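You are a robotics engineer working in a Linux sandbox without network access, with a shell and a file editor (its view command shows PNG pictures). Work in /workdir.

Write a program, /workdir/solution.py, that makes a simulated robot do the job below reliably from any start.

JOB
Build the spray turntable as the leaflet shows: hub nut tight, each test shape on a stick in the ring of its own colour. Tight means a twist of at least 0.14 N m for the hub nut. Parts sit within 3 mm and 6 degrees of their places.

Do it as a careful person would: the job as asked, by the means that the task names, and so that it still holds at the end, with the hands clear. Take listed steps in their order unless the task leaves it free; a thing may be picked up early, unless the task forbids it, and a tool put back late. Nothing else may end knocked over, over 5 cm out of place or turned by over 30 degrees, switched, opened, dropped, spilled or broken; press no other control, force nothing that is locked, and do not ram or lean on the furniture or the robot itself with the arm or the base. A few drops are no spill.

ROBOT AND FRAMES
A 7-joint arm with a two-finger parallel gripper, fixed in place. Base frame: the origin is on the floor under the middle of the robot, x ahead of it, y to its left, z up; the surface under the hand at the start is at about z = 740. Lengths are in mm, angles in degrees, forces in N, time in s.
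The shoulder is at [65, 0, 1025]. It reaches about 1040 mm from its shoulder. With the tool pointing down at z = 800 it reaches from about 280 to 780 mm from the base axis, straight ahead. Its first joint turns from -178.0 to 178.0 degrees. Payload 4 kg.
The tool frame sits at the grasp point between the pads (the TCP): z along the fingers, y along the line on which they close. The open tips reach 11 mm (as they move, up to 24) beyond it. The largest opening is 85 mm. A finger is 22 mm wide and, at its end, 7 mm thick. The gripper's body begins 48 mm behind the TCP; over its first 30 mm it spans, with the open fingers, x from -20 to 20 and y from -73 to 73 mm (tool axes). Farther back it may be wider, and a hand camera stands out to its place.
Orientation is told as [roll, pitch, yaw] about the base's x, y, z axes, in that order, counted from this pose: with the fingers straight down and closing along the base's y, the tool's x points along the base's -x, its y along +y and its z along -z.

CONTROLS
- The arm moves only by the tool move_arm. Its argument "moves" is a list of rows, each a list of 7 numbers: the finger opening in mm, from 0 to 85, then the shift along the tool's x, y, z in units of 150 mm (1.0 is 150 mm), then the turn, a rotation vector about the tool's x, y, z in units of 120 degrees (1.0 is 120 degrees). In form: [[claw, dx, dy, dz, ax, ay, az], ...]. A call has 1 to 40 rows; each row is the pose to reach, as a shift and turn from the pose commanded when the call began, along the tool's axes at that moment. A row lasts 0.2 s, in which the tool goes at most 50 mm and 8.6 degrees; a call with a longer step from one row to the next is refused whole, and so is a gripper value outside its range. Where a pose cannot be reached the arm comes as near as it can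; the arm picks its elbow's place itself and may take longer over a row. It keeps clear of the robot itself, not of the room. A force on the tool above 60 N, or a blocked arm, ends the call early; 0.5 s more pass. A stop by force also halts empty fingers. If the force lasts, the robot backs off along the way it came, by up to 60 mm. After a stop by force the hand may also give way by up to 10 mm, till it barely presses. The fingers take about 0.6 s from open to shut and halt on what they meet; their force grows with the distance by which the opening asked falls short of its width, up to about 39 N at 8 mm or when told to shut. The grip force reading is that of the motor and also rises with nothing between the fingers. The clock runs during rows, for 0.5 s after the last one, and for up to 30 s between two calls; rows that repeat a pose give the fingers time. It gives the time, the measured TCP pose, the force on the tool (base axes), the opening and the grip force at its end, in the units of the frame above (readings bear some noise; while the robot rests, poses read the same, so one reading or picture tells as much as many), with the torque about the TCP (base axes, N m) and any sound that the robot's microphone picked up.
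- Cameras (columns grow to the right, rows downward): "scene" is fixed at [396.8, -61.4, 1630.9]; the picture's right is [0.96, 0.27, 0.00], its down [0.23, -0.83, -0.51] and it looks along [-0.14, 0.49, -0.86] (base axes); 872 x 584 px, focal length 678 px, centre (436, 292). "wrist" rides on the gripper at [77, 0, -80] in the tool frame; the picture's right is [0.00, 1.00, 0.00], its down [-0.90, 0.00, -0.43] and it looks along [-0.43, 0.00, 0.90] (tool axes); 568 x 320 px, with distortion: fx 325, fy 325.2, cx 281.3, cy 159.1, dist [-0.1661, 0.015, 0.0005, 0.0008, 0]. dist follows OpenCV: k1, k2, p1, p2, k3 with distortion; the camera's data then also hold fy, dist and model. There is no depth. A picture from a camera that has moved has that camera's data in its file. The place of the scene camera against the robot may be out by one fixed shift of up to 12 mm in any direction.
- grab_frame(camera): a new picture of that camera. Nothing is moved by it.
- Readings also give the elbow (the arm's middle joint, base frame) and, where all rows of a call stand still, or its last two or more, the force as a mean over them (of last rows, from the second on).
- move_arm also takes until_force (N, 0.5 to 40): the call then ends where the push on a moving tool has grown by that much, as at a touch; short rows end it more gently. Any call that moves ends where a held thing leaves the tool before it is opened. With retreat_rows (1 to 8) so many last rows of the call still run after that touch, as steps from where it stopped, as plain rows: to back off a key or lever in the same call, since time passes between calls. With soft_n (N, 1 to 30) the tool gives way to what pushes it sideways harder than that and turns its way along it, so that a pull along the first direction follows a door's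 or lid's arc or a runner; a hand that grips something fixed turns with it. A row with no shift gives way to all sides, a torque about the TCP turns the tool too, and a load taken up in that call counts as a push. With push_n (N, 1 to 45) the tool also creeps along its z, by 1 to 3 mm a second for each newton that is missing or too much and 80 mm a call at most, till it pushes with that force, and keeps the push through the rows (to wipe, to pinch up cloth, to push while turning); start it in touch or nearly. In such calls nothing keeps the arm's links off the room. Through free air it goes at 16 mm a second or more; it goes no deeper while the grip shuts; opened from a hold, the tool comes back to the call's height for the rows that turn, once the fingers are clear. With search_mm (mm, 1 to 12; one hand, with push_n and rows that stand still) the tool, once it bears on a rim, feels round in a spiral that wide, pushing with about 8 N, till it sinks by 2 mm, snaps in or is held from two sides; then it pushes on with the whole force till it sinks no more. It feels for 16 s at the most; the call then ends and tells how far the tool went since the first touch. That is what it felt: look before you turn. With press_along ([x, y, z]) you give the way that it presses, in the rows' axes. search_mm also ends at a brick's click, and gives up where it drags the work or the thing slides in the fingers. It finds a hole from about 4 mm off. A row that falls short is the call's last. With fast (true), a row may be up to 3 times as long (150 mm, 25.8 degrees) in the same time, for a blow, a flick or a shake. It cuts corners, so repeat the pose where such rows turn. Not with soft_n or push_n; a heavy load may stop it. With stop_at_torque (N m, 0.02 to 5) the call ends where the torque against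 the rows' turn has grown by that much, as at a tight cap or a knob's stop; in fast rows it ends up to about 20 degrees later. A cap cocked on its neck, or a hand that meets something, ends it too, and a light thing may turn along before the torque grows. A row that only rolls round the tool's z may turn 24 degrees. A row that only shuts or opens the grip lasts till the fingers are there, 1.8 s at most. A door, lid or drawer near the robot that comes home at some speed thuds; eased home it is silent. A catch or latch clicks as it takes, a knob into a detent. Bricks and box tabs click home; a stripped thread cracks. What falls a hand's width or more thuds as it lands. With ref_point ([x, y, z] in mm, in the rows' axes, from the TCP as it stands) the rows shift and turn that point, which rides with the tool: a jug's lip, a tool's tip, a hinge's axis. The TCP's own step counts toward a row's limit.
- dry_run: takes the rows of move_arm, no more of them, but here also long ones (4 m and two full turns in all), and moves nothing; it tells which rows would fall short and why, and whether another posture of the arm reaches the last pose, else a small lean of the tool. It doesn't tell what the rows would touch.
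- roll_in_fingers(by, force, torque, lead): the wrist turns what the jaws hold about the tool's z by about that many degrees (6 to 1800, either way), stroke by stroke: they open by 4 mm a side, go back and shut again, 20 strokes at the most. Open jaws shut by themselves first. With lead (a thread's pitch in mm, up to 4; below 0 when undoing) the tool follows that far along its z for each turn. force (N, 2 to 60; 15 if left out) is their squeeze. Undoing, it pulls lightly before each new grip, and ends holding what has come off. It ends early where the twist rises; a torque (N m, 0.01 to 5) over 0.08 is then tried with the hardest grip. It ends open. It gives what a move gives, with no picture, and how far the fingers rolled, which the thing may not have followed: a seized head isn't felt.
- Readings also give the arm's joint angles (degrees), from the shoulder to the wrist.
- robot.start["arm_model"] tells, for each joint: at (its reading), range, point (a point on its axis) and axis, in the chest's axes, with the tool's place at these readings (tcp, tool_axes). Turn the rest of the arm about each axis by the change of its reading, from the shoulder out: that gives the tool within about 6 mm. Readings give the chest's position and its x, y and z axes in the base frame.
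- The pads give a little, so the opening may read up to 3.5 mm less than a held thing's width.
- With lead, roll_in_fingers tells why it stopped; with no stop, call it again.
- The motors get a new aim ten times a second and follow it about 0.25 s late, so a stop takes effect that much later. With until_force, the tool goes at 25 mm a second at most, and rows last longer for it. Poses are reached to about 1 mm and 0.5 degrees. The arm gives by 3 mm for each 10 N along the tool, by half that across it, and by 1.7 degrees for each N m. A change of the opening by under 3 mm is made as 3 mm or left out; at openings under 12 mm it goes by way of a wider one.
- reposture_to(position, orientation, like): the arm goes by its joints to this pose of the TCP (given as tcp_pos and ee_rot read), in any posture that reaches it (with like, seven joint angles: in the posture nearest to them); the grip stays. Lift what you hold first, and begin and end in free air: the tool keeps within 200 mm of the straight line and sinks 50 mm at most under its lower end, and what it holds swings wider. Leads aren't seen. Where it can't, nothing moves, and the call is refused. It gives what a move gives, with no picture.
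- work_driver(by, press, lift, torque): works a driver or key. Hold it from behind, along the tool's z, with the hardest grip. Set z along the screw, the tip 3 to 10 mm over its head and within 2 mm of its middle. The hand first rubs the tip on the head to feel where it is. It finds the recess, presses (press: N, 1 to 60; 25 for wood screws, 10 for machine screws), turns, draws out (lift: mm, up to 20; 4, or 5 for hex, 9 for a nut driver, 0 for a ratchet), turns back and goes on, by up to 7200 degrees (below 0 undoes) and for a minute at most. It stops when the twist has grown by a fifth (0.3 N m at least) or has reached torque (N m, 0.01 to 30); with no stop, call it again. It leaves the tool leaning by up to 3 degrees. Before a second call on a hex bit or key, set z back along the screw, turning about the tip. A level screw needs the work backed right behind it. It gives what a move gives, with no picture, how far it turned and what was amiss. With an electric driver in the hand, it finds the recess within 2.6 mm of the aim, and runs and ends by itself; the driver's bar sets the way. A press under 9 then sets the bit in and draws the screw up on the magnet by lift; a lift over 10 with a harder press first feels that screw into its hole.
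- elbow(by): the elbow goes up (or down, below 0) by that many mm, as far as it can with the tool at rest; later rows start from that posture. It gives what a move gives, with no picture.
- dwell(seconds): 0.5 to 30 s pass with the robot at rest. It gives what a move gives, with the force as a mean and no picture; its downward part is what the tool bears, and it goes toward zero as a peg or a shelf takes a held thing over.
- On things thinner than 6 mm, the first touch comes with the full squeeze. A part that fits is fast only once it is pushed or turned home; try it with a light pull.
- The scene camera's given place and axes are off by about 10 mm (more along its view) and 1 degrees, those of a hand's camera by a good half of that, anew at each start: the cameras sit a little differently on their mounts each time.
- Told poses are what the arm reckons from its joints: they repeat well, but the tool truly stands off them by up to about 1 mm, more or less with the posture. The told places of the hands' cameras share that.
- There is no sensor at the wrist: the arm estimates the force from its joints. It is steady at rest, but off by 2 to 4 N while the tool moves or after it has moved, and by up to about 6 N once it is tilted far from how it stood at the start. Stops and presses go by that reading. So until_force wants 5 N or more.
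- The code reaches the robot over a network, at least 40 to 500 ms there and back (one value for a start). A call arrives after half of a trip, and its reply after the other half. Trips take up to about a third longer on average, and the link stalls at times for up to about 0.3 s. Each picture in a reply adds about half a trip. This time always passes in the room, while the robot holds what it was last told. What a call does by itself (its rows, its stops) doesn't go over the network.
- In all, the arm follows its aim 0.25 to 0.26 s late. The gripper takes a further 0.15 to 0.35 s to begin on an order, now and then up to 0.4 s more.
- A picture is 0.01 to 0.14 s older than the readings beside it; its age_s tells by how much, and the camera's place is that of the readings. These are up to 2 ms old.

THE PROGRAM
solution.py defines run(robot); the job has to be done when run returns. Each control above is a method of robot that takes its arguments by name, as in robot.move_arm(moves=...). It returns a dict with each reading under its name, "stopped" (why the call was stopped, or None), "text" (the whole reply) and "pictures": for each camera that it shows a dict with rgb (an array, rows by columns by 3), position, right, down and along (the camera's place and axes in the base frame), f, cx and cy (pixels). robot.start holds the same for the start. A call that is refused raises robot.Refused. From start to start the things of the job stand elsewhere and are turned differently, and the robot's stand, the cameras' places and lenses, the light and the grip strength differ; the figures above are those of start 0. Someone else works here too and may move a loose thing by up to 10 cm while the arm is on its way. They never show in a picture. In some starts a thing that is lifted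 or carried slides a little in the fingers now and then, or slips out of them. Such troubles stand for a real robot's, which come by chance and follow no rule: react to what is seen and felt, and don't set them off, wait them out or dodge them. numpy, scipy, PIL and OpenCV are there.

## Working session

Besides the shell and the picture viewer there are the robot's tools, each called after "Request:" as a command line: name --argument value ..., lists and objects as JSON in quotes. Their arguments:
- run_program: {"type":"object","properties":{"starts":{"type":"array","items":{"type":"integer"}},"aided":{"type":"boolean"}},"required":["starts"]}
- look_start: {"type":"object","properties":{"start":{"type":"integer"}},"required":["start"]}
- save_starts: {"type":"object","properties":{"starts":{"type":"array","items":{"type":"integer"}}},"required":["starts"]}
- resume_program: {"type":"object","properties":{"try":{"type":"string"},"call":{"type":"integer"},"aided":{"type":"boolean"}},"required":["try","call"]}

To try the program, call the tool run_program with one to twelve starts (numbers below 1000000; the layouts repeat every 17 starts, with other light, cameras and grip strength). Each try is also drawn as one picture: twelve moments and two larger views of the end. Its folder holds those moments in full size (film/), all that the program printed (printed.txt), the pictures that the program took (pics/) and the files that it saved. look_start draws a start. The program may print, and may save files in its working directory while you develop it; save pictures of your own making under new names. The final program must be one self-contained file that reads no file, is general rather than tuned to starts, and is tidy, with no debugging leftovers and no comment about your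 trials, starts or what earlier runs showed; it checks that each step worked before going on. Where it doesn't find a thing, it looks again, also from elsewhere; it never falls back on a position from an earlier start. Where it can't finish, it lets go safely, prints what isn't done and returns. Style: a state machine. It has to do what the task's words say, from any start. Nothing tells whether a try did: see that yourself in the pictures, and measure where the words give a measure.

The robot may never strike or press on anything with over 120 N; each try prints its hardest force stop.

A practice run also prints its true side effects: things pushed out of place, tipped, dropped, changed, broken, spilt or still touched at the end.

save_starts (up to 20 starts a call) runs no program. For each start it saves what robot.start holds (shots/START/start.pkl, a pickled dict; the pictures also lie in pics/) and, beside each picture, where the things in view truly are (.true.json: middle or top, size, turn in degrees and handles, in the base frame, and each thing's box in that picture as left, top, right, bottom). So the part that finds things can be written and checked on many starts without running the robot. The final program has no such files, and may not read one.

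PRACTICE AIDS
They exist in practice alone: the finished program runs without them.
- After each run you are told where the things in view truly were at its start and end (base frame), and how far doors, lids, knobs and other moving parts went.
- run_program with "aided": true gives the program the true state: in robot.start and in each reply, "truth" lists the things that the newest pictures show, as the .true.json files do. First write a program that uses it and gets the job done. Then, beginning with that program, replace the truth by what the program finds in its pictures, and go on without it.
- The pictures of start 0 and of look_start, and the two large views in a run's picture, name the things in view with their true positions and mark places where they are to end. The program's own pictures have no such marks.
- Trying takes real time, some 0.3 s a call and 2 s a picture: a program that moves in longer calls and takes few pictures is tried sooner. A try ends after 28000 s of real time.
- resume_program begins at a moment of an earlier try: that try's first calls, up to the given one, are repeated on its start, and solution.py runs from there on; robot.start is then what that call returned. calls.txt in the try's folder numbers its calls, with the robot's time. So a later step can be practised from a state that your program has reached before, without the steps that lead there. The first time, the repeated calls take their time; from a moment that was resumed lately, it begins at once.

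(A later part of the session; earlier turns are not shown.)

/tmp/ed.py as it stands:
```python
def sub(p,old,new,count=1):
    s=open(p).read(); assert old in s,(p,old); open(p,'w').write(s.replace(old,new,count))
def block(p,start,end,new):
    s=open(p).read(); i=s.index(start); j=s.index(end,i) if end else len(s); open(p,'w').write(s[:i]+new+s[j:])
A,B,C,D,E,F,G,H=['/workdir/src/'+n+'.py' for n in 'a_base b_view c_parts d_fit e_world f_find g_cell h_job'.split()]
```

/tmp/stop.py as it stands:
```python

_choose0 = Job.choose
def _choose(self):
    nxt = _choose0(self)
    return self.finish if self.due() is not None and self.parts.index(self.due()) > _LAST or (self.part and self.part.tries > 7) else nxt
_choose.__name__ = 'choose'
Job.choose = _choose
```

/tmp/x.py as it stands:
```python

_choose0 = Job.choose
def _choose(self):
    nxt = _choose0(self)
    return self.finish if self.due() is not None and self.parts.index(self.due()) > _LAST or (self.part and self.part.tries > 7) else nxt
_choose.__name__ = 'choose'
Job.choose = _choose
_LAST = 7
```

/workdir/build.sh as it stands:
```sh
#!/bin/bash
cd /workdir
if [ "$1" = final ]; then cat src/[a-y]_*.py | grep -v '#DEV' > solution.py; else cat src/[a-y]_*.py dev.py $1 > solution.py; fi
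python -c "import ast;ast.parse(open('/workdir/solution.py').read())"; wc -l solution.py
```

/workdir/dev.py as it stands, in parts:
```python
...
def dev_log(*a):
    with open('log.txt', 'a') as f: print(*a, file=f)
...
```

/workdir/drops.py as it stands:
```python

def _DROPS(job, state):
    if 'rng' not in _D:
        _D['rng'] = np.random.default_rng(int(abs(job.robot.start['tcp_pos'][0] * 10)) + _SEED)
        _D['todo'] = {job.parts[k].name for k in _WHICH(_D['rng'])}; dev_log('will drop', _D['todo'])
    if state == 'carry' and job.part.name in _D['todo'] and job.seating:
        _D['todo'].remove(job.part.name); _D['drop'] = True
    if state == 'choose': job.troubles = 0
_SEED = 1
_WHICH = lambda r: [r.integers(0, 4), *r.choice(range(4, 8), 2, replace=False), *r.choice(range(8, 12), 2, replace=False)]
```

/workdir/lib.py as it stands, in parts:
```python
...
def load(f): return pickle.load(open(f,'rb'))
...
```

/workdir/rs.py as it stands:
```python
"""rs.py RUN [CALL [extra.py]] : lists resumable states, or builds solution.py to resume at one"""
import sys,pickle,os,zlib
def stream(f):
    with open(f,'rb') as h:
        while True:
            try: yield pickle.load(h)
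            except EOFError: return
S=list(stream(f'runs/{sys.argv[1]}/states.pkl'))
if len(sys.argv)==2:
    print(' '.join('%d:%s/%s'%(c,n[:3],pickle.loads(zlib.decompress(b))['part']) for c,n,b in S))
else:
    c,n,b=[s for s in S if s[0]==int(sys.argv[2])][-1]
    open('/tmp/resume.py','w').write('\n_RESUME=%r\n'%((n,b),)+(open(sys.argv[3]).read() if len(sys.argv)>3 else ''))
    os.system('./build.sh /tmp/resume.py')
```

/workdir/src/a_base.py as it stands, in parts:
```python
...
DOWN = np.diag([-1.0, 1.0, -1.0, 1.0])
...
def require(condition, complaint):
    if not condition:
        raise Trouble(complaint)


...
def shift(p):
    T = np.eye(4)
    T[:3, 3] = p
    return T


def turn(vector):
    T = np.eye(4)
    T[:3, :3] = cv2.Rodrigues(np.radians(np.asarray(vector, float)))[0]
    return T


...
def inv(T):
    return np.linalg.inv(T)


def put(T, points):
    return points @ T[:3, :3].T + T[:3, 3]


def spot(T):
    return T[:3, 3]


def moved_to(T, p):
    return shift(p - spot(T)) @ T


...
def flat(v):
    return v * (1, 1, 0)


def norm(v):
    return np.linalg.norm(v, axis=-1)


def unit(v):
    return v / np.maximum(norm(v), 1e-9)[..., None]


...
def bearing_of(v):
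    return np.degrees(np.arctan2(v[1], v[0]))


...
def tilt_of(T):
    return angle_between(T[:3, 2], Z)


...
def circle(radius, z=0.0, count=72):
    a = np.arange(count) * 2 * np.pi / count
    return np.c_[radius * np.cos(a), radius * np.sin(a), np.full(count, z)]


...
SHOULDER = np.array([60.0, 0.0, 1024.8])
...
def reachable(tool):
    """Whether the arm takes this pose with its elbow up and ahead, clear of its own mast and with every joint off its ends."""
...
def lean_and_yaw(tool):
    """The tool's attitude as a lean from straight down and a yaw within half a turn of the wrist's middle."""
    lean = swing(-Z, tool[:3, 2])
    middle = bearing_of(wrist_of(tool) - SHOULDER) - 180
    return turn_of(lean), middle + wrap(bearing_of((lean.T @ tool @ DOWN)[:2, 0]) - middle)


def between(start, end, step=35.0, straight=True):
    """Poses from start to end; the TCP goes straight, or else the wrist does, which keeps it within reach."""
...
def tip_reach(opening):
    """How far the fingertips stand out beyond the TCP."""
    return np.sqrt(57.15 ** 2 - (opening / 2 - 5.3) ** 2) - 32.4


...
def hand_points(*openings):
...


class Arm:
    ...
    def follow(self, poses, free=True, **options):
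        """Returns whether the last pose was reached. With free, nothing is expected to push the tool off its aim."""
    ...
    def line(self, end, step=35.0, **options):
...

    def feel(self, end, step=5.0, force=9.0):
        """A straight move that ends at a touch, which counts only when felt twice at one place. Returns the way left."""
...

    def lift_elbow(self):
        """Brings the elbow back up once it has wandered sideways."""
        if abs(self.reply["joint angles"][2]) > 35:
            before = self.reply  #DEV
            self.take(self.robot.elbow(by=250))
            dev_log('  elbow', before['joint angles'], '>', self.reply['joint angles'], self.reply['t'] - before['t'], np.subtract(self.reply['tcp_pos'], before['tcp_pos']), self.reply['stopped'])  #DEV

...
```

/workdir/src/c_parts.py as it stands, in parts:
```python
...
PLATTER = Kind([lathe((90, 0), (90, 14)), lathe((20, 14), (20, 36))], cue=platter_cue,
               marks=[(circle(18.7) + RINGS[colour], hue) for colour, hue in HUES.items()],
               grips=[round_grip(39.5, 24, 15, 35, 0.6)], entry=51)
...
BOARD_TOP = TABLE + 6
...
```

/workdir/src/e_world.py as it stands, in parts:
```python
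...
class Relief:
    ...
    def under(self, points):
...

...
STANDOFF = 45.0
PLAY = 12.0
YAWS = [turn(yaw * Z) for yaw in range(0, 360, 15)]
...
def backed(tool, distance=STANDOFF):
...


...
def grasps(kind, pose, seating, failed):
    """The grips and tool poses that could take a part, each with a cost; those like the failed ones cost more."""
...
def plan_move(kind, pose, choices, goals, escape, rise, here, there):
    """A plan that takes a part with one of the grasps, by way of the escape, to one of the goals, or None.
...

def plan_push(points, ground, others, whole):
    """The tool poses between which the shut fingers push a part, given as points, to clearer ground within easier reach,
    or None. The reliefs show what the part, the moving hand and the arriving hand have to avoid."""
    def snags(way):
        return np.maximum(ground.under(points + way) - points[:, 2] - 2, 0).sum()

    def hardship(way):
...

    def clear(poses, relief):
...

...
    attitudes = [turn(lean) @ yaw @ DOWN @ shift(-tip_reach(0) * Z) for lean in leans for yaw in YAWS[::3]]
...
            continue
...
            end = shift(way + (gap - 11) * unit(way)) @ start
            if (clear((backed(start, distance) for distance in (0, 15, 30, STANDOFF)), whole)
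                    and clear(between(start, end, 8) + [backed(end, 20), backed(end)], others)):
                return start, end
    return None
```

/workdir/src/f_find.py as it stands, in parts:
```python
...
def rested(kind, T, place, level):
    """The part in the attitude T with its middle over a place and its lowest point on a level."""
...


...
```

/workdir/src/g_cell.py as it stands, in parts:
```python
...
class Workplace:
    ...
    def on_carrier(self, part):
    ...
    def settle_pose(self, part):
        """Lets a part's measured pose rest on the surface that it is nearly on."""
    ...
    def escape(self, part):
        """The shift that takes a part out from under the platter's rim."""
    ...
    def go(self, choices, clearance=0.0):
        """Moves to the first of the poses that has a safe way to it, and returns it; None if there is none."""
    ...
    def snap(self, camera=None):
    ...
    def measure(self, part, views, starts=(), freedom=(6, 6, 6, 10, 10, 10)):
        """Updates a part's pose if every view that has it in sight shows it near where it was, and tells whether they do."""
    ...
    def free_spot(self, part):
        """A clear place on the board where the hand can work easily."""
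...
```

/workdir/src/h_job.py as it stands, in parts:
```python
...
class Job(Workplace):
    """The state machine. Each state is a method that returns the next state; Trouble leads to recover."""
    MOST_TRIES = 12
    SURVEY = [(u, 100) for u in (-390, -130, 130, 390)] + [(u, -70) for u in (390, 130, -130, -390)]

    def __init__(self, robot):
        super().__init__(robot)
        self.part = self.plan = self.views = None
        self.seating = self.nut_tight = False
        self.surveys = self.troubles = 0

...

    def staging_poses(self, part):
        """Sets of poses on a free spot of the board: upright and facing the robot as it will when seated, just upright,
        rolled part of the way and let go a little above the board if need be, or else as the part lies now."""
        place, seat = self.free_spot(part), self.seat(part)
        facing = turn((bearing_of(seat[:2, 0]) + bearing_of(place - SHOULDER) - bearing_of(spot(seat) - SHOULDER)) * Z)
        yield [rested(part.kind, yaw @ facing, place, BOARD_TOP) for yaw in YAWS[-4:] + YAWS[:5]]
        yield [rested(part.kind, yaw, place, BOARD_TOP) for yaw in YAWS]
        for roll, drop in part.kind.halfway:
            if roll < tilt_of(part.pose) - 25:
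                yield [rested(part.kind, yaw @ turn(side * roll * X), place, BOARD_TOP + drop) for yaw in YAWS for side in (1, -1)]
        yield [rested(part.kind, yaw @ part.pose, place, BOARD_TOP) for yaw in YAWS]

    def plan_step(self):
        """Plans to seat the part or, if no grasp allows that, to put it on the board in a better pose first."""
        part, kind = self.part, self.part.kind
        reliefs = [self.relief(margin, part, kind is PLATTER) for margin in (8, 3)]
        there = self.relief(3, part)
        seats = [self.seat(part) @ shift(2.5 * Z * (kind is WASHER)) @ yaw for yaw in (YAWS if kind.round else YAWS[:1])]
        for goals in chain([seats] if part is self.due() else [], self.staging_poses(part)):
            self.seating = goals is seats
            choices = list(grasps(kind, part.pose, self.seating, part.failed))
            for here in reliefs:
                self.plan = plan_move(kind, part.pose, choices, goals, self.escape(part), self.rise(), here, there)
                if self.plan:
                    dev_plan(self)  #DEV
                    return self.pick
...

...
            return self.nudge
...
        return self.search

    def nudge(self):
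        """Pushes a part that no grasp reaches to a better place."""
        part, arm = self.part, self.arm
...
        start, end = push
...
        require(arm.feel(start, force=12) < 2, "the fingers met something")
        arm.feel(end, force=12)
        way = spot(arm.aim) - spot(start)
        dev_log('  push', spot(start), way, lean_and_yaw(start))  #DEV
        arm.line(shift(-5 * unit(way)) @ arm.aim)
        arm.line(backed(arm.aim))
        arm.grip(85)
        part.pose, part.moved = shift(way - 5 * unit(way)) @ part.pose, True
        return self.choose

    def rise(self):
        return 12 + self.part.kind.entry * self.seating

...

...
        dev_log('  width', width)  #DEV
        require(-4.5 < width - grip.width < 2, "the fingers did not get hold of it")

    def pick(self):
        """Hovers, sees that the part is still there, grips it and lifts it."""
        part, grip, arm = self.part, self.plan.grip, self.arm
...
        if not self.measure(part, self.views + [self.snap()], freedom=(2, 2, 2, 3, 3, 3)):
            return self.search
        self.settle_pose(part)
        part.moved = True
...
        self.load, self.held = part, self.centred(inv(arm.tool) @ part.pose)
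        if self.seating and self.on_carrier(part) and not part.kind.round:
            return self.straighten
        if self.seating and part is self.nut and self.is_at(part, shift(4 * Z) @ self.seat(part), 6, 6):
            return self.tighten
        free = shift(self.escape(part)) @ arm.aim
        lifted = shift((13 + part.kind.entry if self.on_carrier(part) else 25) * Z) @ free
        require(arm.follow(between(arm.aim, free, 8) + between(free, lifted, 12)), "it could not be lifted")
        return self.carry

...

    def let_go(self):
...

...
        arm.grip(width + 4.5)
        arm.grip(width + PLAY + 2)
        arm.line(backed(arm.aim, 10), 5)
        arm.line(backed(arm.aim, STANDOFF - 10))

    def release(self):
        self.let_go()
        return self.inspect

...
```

```bash
cd /workdir; cat > /tmp/e.py <<'E'
exec(open('/tmp/ed.py').read())
block(E,'def pushing_hands',None,'''def plan_push(points, ground, others, whole):
    """The tool poses between which the shut fingers push a part, given as points, to clearer ground within easier reach,
    or None. The reliefs show what the part, the moving hand and the arriving hand have to avoid."""
    def snags(way):
        return np.maximum(ground.under(points + way) - points[:, 2] - 2, 0).sum()

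    def hardship(way):
        rings = [others.under(middle + way + circle(radius, 100)) for radius in range(25, 90, 10)]
        return 3 * np.clip(np.max(rings, 1) - level, 0, 40).mean() + max(0, norm(flat(middle + way - SHOULDER)) - 650)

    def clear(poses, relief):
        return all(relief.gap(put(T, hand)) > clearance - 0.7 and reachable(T) for T in poses)

    middle, level = (points.min(0) + points.max(0)) / 2, points[:, 2].min()
    hand, clearance = hand_points(0), min(3.0, 0.2 * np.ptp(points[:, 2]))
    leans = np.vstack([0 * Z] + [circle(angle, count=12) for angle in (15, 30, 45)])
    attitudes = [turn(lean) @ yaw @ DOWN @ shift(-tip_reach(0) * Z) for lean in leans for yaw in YAWS[::3]]
    attitudes = [shift((level + clearance - put(T, hand)[:, 2].min()) * Z) @ T for T in attitudes]
    for way in sorted(np.vstack([circle(length, count=24) for length in (25, 45, 70)]), key=hardship):
        if max(map(snags, np.linspace(0.1 * way, way, 10))) > snags(0 * way):
            continue
        back = ((middle - points) @ unit(way)).max()
        for attitude, gap in product(attitudes, (14, 20)):
            start = shift(flat(middle) - (back + gap) * unit(way)) @ attitude
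            end = shift(way + (gap - 11) * unit(way)) @ start
            if (clear((backed(start, distance) for distance in (0, 15, 30, STANDOFF)), whole)
                    and clear(between(start, end, 8) + [backed(end, 20), backed(end)], others)):
                return start, end
    return None
''')
block(H,'''        return self.nudge
''','''    def rise(self):''','''        require(not self.on_carrier(part), "no grasp reaches it")
        return self.uncover if kind.round and flat(self.escape(part)).any() else self.nudge

    def uncover(self):
        """Slides the turntable by its hub toward a part under the rim and back again, which leaves the part in the open."""
        arm, pose, relief = self.arm, self.platter.pose, self.relief(1, self.platter, True)
        plan = plan_move(PLATTER, pose, grasps(PLATTER, pose, True, []), [pose], 0 * Z, 12, relief, relief)
        if plan is None:
            return self.nudge
        home, way = pose @ inv(plan.held), unit(flat(self.escape(self.part)))
        self.close_on(home, plan.grip)
        arm.line(shift(55 * way) @ home, 5, free=False, until_force=25)
        dev_log('  slid', spot(arm.tool) - spot(home), arm.reply['wrist_force'], arm.reply['stopped'])  #DEV
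        arm.follow(between(arm.aim, shift(-1.5 * way) @ home, 5) + [home] * 2, free=False)
        dev_log('  back', spot(arm.tool) - spot(home), arm.reply['wrist_force'], arm.reply['stopped'])  #DEV
        self.open_and_leave()
        return self.search

    def nudge(self):
        """Pushes a part that no grasp reaches to a better place."""
        part, arm = self.part, self.arm
        push = plan_push(put(part.pose, part.kind.bulk), self.relief(6, part), self.relief(3, part), self.relief(2))
        require(push, "no grasp or push reaches it")
        start, end = push
        self.hover(start, 0)
        require(arm.feel(start, force=12) < 2, "the fingers met something")
        arm.feel(end, force=12)
        way = spot(arm.aim) - spot(start)
        dev_log('  push', spot(start), way, lean_and_yaw(start))  #DEV
        arm.line(shift(-5 * unit(way)) @ arm.aim)
        arm.line(backed(arm.aim))
        arm.grip(85)
        part.pose, part.moved = shift(way - 5 * unit(way)) @ part.pose, True
        return self.choose

''')
sub(H,'''        self.close_on(home, plan.grip)
''','''        self.hover(home, plan.grip.width + PLAY)
        self.close_on(home, plan.grip)
''')
block(H,'''    def pick(self):''','''        self.load, self.held = part, self.centred''','''    def hover(self, tool, opening):
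        self.arm.grip(opening)
        require(self.go([backed(tool)]) is not None, "there is no way to it")

    def close_on(self, tool, grip):
        require(self.arm.feel(tool, force=12) < 2, "the fingers met something")
        width = self.arm.grip(grip.width - 12)
        dev_log('  width', width)  #DEV
        require(-4.5 < width - grip.width < 2, "the fingers did not get hold of it")

    def pick(self):
        """Hovers, sees that the part is still there, grips it and lifts it."""
        part, grip, arm = self.part, self.plan.grip, self.arm
        self.hover(part.pose @ inv(self.plan.held), grip.width + PLAY)
        if not self.measure(part, self.views + [self.snap()], freedom=(2, 2, 2, 3, 3, 3)):
            return self.search
        self.settle_pose(part)
        part.moved = True
        self.close_on(part.pose @ inv(self.plan.held), grip)
''')
block(H,'''    def let_go(self):''','''    def release(self):''','''    def let_go(self):
        self.load.pose, self.load = self.arm.tool @ self.held, None
        self.open_and_leave()

    def open_and_leave(self):
        """Opens in two steps, so as not to jolt what was held, and draws the hand back."""
        arm, width = self.arm, self.arm.width
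        arm.grip(width + 4.5)
        arm.grip(width + PLAY + 2)
        arm.line(backed(arm.aim, 10), 5)
        arm.line(backed(arm.aim, STANDOFF - 10))

''')
E
python /tmp/e.py; python rs.py 033_start14; python rs.py 031_start14 266 /tmp/x.py
```

```text
0:sea/7 27:cho/7 41:cho/7 49:sea/7 76:cho/7 90:cho/7 98:sea/7 125:cho/7 139:cho/7 145:sea/7 172:cho/7
1831 solution.py
```

Request:
resume_program --try "031_start14" --call 266 --aided true

```text
start 14: the program ran to its end; ended at 1406 s after 184 calls; force stops 0; side effects: none; picture: runs/034_start14/film.png
truly, at the start (base frame, mm): thrust bearing middle [114.0, 513.0, 752.0], turned -165.0 degrees; platter middle [110.0, 712.0, 764.0], turned -43.0 degrees; washer middle [-4.0, 612.0, 755.0], turned -45.0 degrees; holding stick middle [442.0, 460.0, 785.0], turned -45.0 degrees; test shape middle [427.0, 530.0, 763.0], turned 12.0 degrees; holding stick middle [481.0, 421.0, 785.0], turned -45.0 degrees; test shape middle [449.0, 199.0, 763.0], turned -112.0 degrees; holding stick middle [520.0, 382.0, 785.0], turned -45.0 degrees; test shape middle [594.0, 246.0, 757.0], turned -154.0 degrees; holding stick middle [559.0, 343.0, 785.0], turned -45.0 degrees; test shape middle [583.0, 458.0, 757.0], turned 82.0 degrees; hub nut middle [-97.0, 655.0, 754.0], turned -45.0 degrees; ink middle [660.0, 243.0, 777.0], turned -45.0 degrees; thinner middle [713.0, 197.0, 777.0], turned -45.0 degrees; fixative middle [734.0, 267.0, 777.0], turned -45.0 degrees; folded white t-shirt middle [716.0, -5.0, 771.0], turned -44.0 degrees
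truly, at the end (base frame, mm): platter middle [262.0, 526.0, 793.0], turned -54.0 degrees; washer middle [262.0, 527.0, 814.0], turned 68.0 degrees; holding stick middle [322.0, 517.0, 820.0], turned -39.0 degrees; test shape middle [427.0, 530.0, 763.0], turned 12.0 degrees; holding stick middle [271.0, 588.0, 817.0], turned -23.0 degrees; test shape middle [449.0, 199.0, 763.0], turned -112.0 degrees; holding stick middle [200.0, 537.0, 815.0], turned -23.0 degrees; test shape middle [594.0, 246.0, 757.0], turned -154.0 degrees; holding stick middle [320.0, 391.0, 752.0], turned -30.0 degrees; test shape middle [583.0, 458.0, 757.0], turned 82.0 degrees; hub nut middle [262.0, 526.0, 824.0], turned -67.0 degrees; turntable board middle [246.0, 529.0, 750.0], turned -45.0 degrees; turntable leaflet middle [463.0, 727.0, 873.0], turned -44.0 degrees; ink middle [660.0, 243.0, 777.0], turned -45.0 degrees
truly, parts that move: brown carton right top flap turns from 90 (shut) to 0 (open) degrees: -0 at the start, -0 to -0 on the way, -0 at the end; brown carton right wall turns from 90 (shut) to 0 (open) degrees: 2 at the start, 2 to 2 on the way, 2 at the end; brown carton right bottom flap turns from 90 (shut) to 0 (open) degrees: -0 at the start, -0 to -0 on the way, -0 at the end
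Not done: stick for the yellow ring, green shape, blue shape, red shape, yellow shape
```

```bash
cd /workdir; rm -rf runs/034_start14/pics; grep -v "still\|elbow" runs/034_start14/log.txt | head -70 | cut -c1-220; cat runs/034_start14/printed.txt | head
```

```text
[842] SEARCH stick for the yellow ring  (view 0)
  stock cam [ -0.3  -1.2 -13.7   0.4   0.3  -0. ] foot [253.3 536.5 745.8] leaflet [ 10.9 198.   -5.8] missing []
[913] CHOOSE stick for the yellow ring  (view 12)
[913] EXAMINE stick for the yellow ring  (view 12)
  measure stick for the yellow ring [300.6 468.5 751.9] tilt 89.8 yaw -29.9 0.68 0.58 0.65 err [-0.4  0.5 -0.1] tilt 90 yaw 149.0
[961] PLAN_STEP stick for the yellow ring  (view 15)
[961] UNCOVER stick for the yellow ring  (view 15)
  width 38.5
  slid [ 25.3 -38.7   0.7] [-6.5, 7.6, -0.6] None
  back [ 8.8 -9.3  0.1] [8.0, -15.3, 4.0] None
[991] SEARCH stick for the yellow ring  (view 15)
  stock cam [ -0.3  -1.2 -13.7   0.4   0.3  -0. ] foot [261.8 526.8 745.8] leaflet [ 10.9 198.   -5.8] missing []
[1057] CHOOSE stick for the yellow ring  (view 27)
[1057] EXAMINE stick for the yellow ring  (view 27)
  measure stick for the yellow ring [339.4 443.9 752.1] tilt 89.6 yaw 9.4 0.62 0.72 0.74 err [ 0.4 -0.1  0.1] tilt 90 yaw 147.0
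[1103] PLAN_STEP stick for the yellow ring  (view 30)
[1103] NUDGE stick for the yellow ring  (view 30)
  push [370.9 487.2 775.5] [-36.5 -63.2   0. ] (array([ 7.5, 13. ,  0. ]), np.float64(0.0))
[1128] CHOOSE stick for the yellow ring  (view 30)
[1128] EXAMINE stick for the yellow ring  (view 30)
  measure stick for the yellow ring [296.3 376.7 750.4] tilt 89.5 yaw -61.5 0.25 0.26 0.32 err [ -7.7 -24.3  -1.6] tilt 90 yaw 135.0
[1145] SEARCH stick for the yellow ring  (view 33)
  stock cam [ -0.3  -1.2 -13.7   0.4   0.3  -0. ] foot [261.9 526.8 745.8] leaflet [ 10.7 198.   -5.8] missing []
[1219] CHOOSE stick for the yellow ring  (view 45)
[1219] EXAMINE stick for the yellow ring  (view 45)
  measure stick for the yellow ring [304.  401.9 751.5] tilt 89.8 yaw -45.1 0.70 0.61 0.66 err [-0.   0.9 -0.5] tilt 90 yaw 135.0
[1269] PLAN_STEP stick for the yellow ring  (view 48)
  plan stage [340.4 425.1 752. ] tilt 90 w 12 lean 10 > 10 hold [ 1.2 -0.   6.7]
[1269] PICK stick for the yellow ring  (view 48)
  measure stick for the yellow ring [304.  401.7 751.4] tilt 89.9 yaw -45.4 0.72 0.57 0.66 0.83 err [ 0.   0.7 -0.6] tilt 90 yaw 135.0
  width 11.7
[1287] CARRY stick for the yellow ring  (view 49)
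  hand sag -4.7 ag 0.70>0.51 w 11.7 err [0.1 0.2 0.2] tilt 90 yaw -30.0 mine 90
  carrier 0.85 87
[1297] SET_DOWN stick for the yellow ring  (view 50)
[1306] CHOOSE stick for the yellow ring  (view 50)
[1306] EXAMINE stick for the yellow ring  (view 50)
  measure stick for the yellow ring [321.1 391.3 751.5] tilt 90.7 yaw 148.7 0.79 0.62 0.51 err [ 0.1  0.3 -0.5] tilt 90 yaw -31.0
[1324] PLAN_STEP stick for the yellow ring  (view 53)
  plan stage [340.5 425.  752. ] tilt 90 w 12 lean 0 > 0 hold [ 0. -0.  2.]
[1324] PICK stick for the yellow ring  (view 53)
  measure stick for the yellow ring [321.1 391.2 751.5] tilt 90.7 yaw 148.8 0.80 0.61 0.51 0.82 err [ 0.1  0.2 -0.5] tilt 90 yaw -31.0
  width 12.0
[1342] CARRY stick for the yellow ring  (view 54)
  hand sag -2.8 ag 0.72>0.69 w 12.0 err [0.1 0.2 0.1] tilt 90 yaw -30.0 mine 90
  carrier 0.76 51
[1345] SET_DOWN stick for the yellow ring  (view 55)
[1354] CHOOSE stick for the yellow ring  (view 55)
[1354] EXAMINE stick for the yellow ring  (view 55)
  measure stick for the yellow ring [320.1 391.7 751.9] tilt 90.6 yaw -5.8 0.78 0.60 0.52 err [ 0.1  0.7 -0.1] tilt 90 yaw -30.0
[1371] PLAN_STEP stick for the yellow ring  (view 58)
  plan stage [340.4 425.1 752. ] tilt 90 w 12 lean 0 > 0 hold [-0.  0.  2.]
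[1371] PICK stick for the yellow ring  (view 58)
  measure stick for the yellow ring [320.2 391.7 751.8] tilt 90.5 yaw -7.4 0.78 0.60 0.52 0.77 err [ 0.2  0.7 -0.2] tilt 90 yaw -30.0
  width 12.0
[1389] CARRY stick for the yellow ring  (view 59)
  hand sag -2.6 ag 0.70>0.69 w 12.0 err [0.4 0.6 0. ] tilt 90 yaw -30.0 mine 90
  carrier 0.94 51
[1391] SET_DOWN stick for the yellow ring  (view 60)
[1400] CHOOSE stick for the yellow ring  (view 60)
[1400] FINISH stick for the yellow ring  (view 60)
real 513 s
Not done: stick for the yellow ring, green shape, blue shape, red shape, yellow shape
```

```bash
cd /workdir; cat > /tmp/e.py <<'E'
exec(open('/tmp/ed.py').read())
sub(A,'''    def lift_elbow(self):''','''    def drag(self, end):
        """Brings something heavy to a place, by aiming beyond it as far as the arm gives, and then eases off."""
        for _ in range(4):
            if not self.line(shift(flat(spot(end) - spot(self.tool))) @ self.aim, 5, free=False, until_force=35):
                break
            dev_log('  drag', spot(self.tool) - spot(end), self.reply['wrist_force'])  #DEV
        self.line(moved_to(self.aim, flat(spot(self.tool)) + end[2, 3] * Z), 5, free=False)
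        dev_log('  eased', spot(self.tool) - spot(end), self.reply['wrist_force'])  #DEV

    def lift_elbow(self):''')
block(H,'''        arm.line(shift(55 * way) @ home''','''        self.open_and_leave()
        return self.search''','''        arm.drag(shift(62 * way) @ home)
        arm.drag(home)
''')
block(H,'''    def staging_poses(self, part):''','''    def plan_step(self):''','''    def staging_poses(self, part):
        """Sets of poses on a free spot of the board, the most useful first: upright and facing the robot as it will when
        seated; just upright; rolled part of the way; lying as now but with its top toward the robot; or just lying as now."""
        def placed(attitudes, drop=0):
            return [rested(part.kind, T, place, BOARD_TOP + drop) for T in attitudes]

        place, seat = self.free_spot(part), self.seat(part)
        facing = turn((bearing_of(seat[:2, 0]) + bearing_of(place - SHOULDER) - bearing_of(spot(seat) - SHOULDER)) * Z)
        yield placed(yaw @ facing for yaw in YAWS[-4:] + YAWS[:5])
        yield placed(YAWS)
        for roll, drop in part.kind.halfway:
            if roll < tilt_of(part.pose) - 25:
                yield placed((yaw @ turn(side * roll * X) for yaw in YAWS for side in (1, -1)), drop)
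        inward = turn((bearing_of(SHOULDER - place) + (0, 50, -50)[part.tries % 3] - bearing_of(part.pose[:2, 2])) * Z)
        yield placed(yaw @ inward @ part.pose for yaw in YAWS[-2:] + YAWS[:3])
        yield placed(yaw @ part.pose for yaw in YAWS)

''')
sub(H,'MOST_TRIES = 12','MOST_TRIES = 16')
E
python /tmp/e.py; sed -i 's/self.part.tries > 7/self.part.tries > 10/' /tmp/stop.py /tmp/x.py; python rs.py 031_start14 266 /tmp/x.py
```

```text
1843 solution.py
```

Request:
resume_program --try "031_start14" --call 266 --aided true

```text
start 14: the program ran to its end; ended at 1226 s after 132 calls; force stops 0; side effects: none; picture: runs/035_start14/film.png
truly, at the start (base frame, mm): thrust bearing middle [114.0, 513.0, 752.0], turned -165.0 degrees; platter middle [110.0, 712.0, 764.0], turned -43.0 degrees; washer middle [-4.0, 612.0, 755.0], turned -45.0 degrees; holding stick middle [442.0, 460.0, 785.0], turned -45.0 degrees; test shape middle [427.0, 530.0, 763.0], turned 12.0 degrees; holding stick middle [481.0, 421.0, 785.0], turned -45.0 degrees; test shape middle [449.0, 199.0, 763.0], turned -112.0 degrees; holding stick middle [520.0, 382.0, 785.0], turned -45.0 degrees; test shape middle [594.0, 246.0, 757.0], turned -154.0 degrees; holding stick middle [559.0, 343.0, 785.0], turned -45.0 degrees; test shape middle [583.0, 458.0, 757.0], turned 82.0 degrees; hub nut middle [-97.0, 655.0, 754.0], turned -45.0 degrees; ink middle [660.0, 243.0, 777.0], turned -45.0 degrees; thinner middle [713.0, 197.0, 777.0], turned -45.0 degrees; fixative middle [734.0, 267.0, 777.0], turned -45.0 degrees; folded white t-shirt middle [716.0, -5.0, 771.0], turned -44.0 degrees
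truly, at the end (base frame, mm): platter middle [253.0, 535.0, 793.0], turned -55.0 degrees; washer middle [253.0, 535.0, 814.0], turned 67.0 degrees; holding stick middle [313.0, 524.0, 820.0], turned -40.0 degrees; test shape middle [427.0, 530.0, 763.0], turned 12.0 degrees; holding stick middle [263.0, 596.0, 818.0], turned -32.0 degrees; test shape middle [449.0, 198.0, 763.0], turned -112.0 degrees; holding stick middle [191.0, 546.0, 815.0], turned -11.0 degrees; test shape middle [594.0, 246.0, 757.0], turned -154.0 degrees; holding stick middle [241.0, 474.0, 817.0], turned -148.0 degrees; test shape middle [583.0, 458.0, 757.0], turned 82.0 degrees; hub nut middle [253.0, 535.0, 824.0], turned -67.0 degrees; turntable board middle [246.0, 529.0, 750.0], turned -45.0 degrees; turntable leaflet middle [463.0, 727.0, 873.0], turned -44.0 degrees
Not done: green shape, blue shape, red shape, yellow shape
```

```bash
cd /workdir; rm -rf runs/035_start14/pics; grep -v "still\|elbow" runs/035_start14/log.txt | head -80 | cut -c1-200
```

```text
[842] SEARCH stick for the yellow ring  (view 0)
  stock cam [ -0.3  -1.2 -13.7   0.4   0.3  -0. ] foot [253.2 536.7 745.8] leaflet [ 10.9 197.9  -5.8] missing []
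[912] CHOOSE stick for the yellow ring  (view 12)
[912] EXAMINE stick for the yellow ring  (view 12)
  measure stick for the yellow ring [300.5 468.7 751.8] tilt 89.6 yaw 85.5 0.70 0.66 0.84 err [-0.5  0.7 -0.2] tilt 90 yaw 149.0
[958] PLAN_STEP stick for the yellow ring  (view 15)
[958] UNCOVER stick for the yellow ring  (view 15)
  width 38.5
  drag [-7.7  8.   0.3] [-8.0, 10.1, -0.6]
  drag [ 0.5 -1.7  0.4] [-7.8, 6.5, 0.0]
  drag [ 0.6 -1.6  0.4] [-8.3, 3.9, 1.0]
  drag [ 1.4 -0.2  0.2] [-6.8, 2.8, 0.0]
  eased [1.1 0.2 0. ] [-1.9, -1.1, 1.7]
  drag [ 7.2 -6.3 -0.1] [5.6, -10.4, 3.3]
  drag [ 0.7  0.7 -0.2] [7.2, -7.5, 2.3]
  drag [ 0.7  0.8 -0.2] [7.3, -7.4, 2.2]
  drag [ 0.6  0.8 -0.2] [8.8, -5.7, 1.6]
  eased [ 0.7  0.5 -0.1] [0.1, -0.6, 0.5]
[998] SEARCH stick for the yellow ring  (view 15)
  stock cam [ -0.3  -1.2 -13.7   0.4   0.3  -0. ] foot [252.7 535.5 745.8] leaflet [ 10.7 198.1  -5.8] missing []
[1064] CHOOSE stick for the yellow ring  (view 27)
[1064] EXAMINE stick for the yellow ring  (view 27)
  measure stick for the yellow ring [340.3 429.9 751.5] tilt 90.0 yaw -52.4 0.74 0.70 0.81 err [ 0.3  0.9 -0.5] tilt 90 yaw -52.0
[1114] PLAN_STEP stick for the yellow ring  (view 30)
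  plan stage [313.4 398.3 746. ] tilt 0 w 12 lean 30 > 60 hold [ 1.3 -0.   6.6]
[1114] PICK stick for the yellow ring  (view 30)
  measure stick for the yellow ring [340.3 430.  751.4] tilt 90.1 yaw -52.4 0.73 0.70 0.81 0.65 err [ 0.3  1.  -0.6] tilt 90 yaw -52.0
  width 11.7
[1132] CARRY stick for the yellow ring  (view 31)
  hand sag 0.4 ag 0.54>0.62 w 11.7 err [-0.5 -0.   0.9] tilt 0 yaw -128.0 mine 0
  carrier 0.40 12
[1140] SET_DOWN stick for the yellow ring  (view 32)
[1149] CHOOSE stick for the yellow ring  (view 32)
[1149] EXAMINE stick for the yellow ring  (view 32)
  measure stick for the yellow ring [313.6 398.3 785.3] tilt 0.1 yaw -64.2 0.74 0.74 0.64 err [0.6 0.3 0.3] tilt 0 yaw -128.0
[1170] PLAN_STEP stick for the yellow ring  (view 35)
  plan seat w 12 lean 0 > 2 hold [0. 0. 0.]
[1170] PICK stick for the yellow ring  (view 35)
  measure stick for the yellow ring [313.5 398.3 785.3] tilt 0.2 yaw -64.0 0.75 0.72 0.64 0.68 err [0.5 0.3 0.3] tilt 0 yaw -128.0
  width 12.0
[1186] CARRY stick for the yellow ring  (view 36)
  hand sag -3.2 ag 0.59>0.48 w 12.0 err [-0.2  0.5 -0.1] tilt 2 yaw -148.0 mine 2
  carrier 0.94 156
[1189] INSERT stick for the yellow ring  (view 37)
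  insert [0. 0. 0.] left 0.0 [-1.2, -1.5, 0.1] [ 0.2  0.  -0.3]
[1193] TURN_PLATTER stick for the yellow ring  (view 37)
[1193] SETTLE stick for the yellow ring  (view 37)
[1194] RELEASE stick for the yellow ring  (view 37)
[1201] INSPECT stick for the yellow ring  (view 37)
  measure platter [252.8 535.3 792.9] tilt 2.2 yaw -55.0 0.98 0.99 0.97 err [-0.2  0.3 -0.1] tilt 2 yaw -55.0
  measure stick for the yellow ring [240.8 474.3 816.8] tilt 2.1 yaw -80.6 0.79 0.82 0.83 err [-0.2  0.3 -0.2] tilt 2 yaw -148.0
  seat stick for the yellow ring True [-0.3 -0.   0.6] [ -0.1  -0.  -25.7]
[1221] CHOOSE stick for the yellow ring  (view 40)
[1221] FINISH green shape  (view 40)
real 358 s
```

```bash
cd /workdir; cp -r src /tmp/src_035; ./build.sh drops.py
```

```text
1843 solution.py
```

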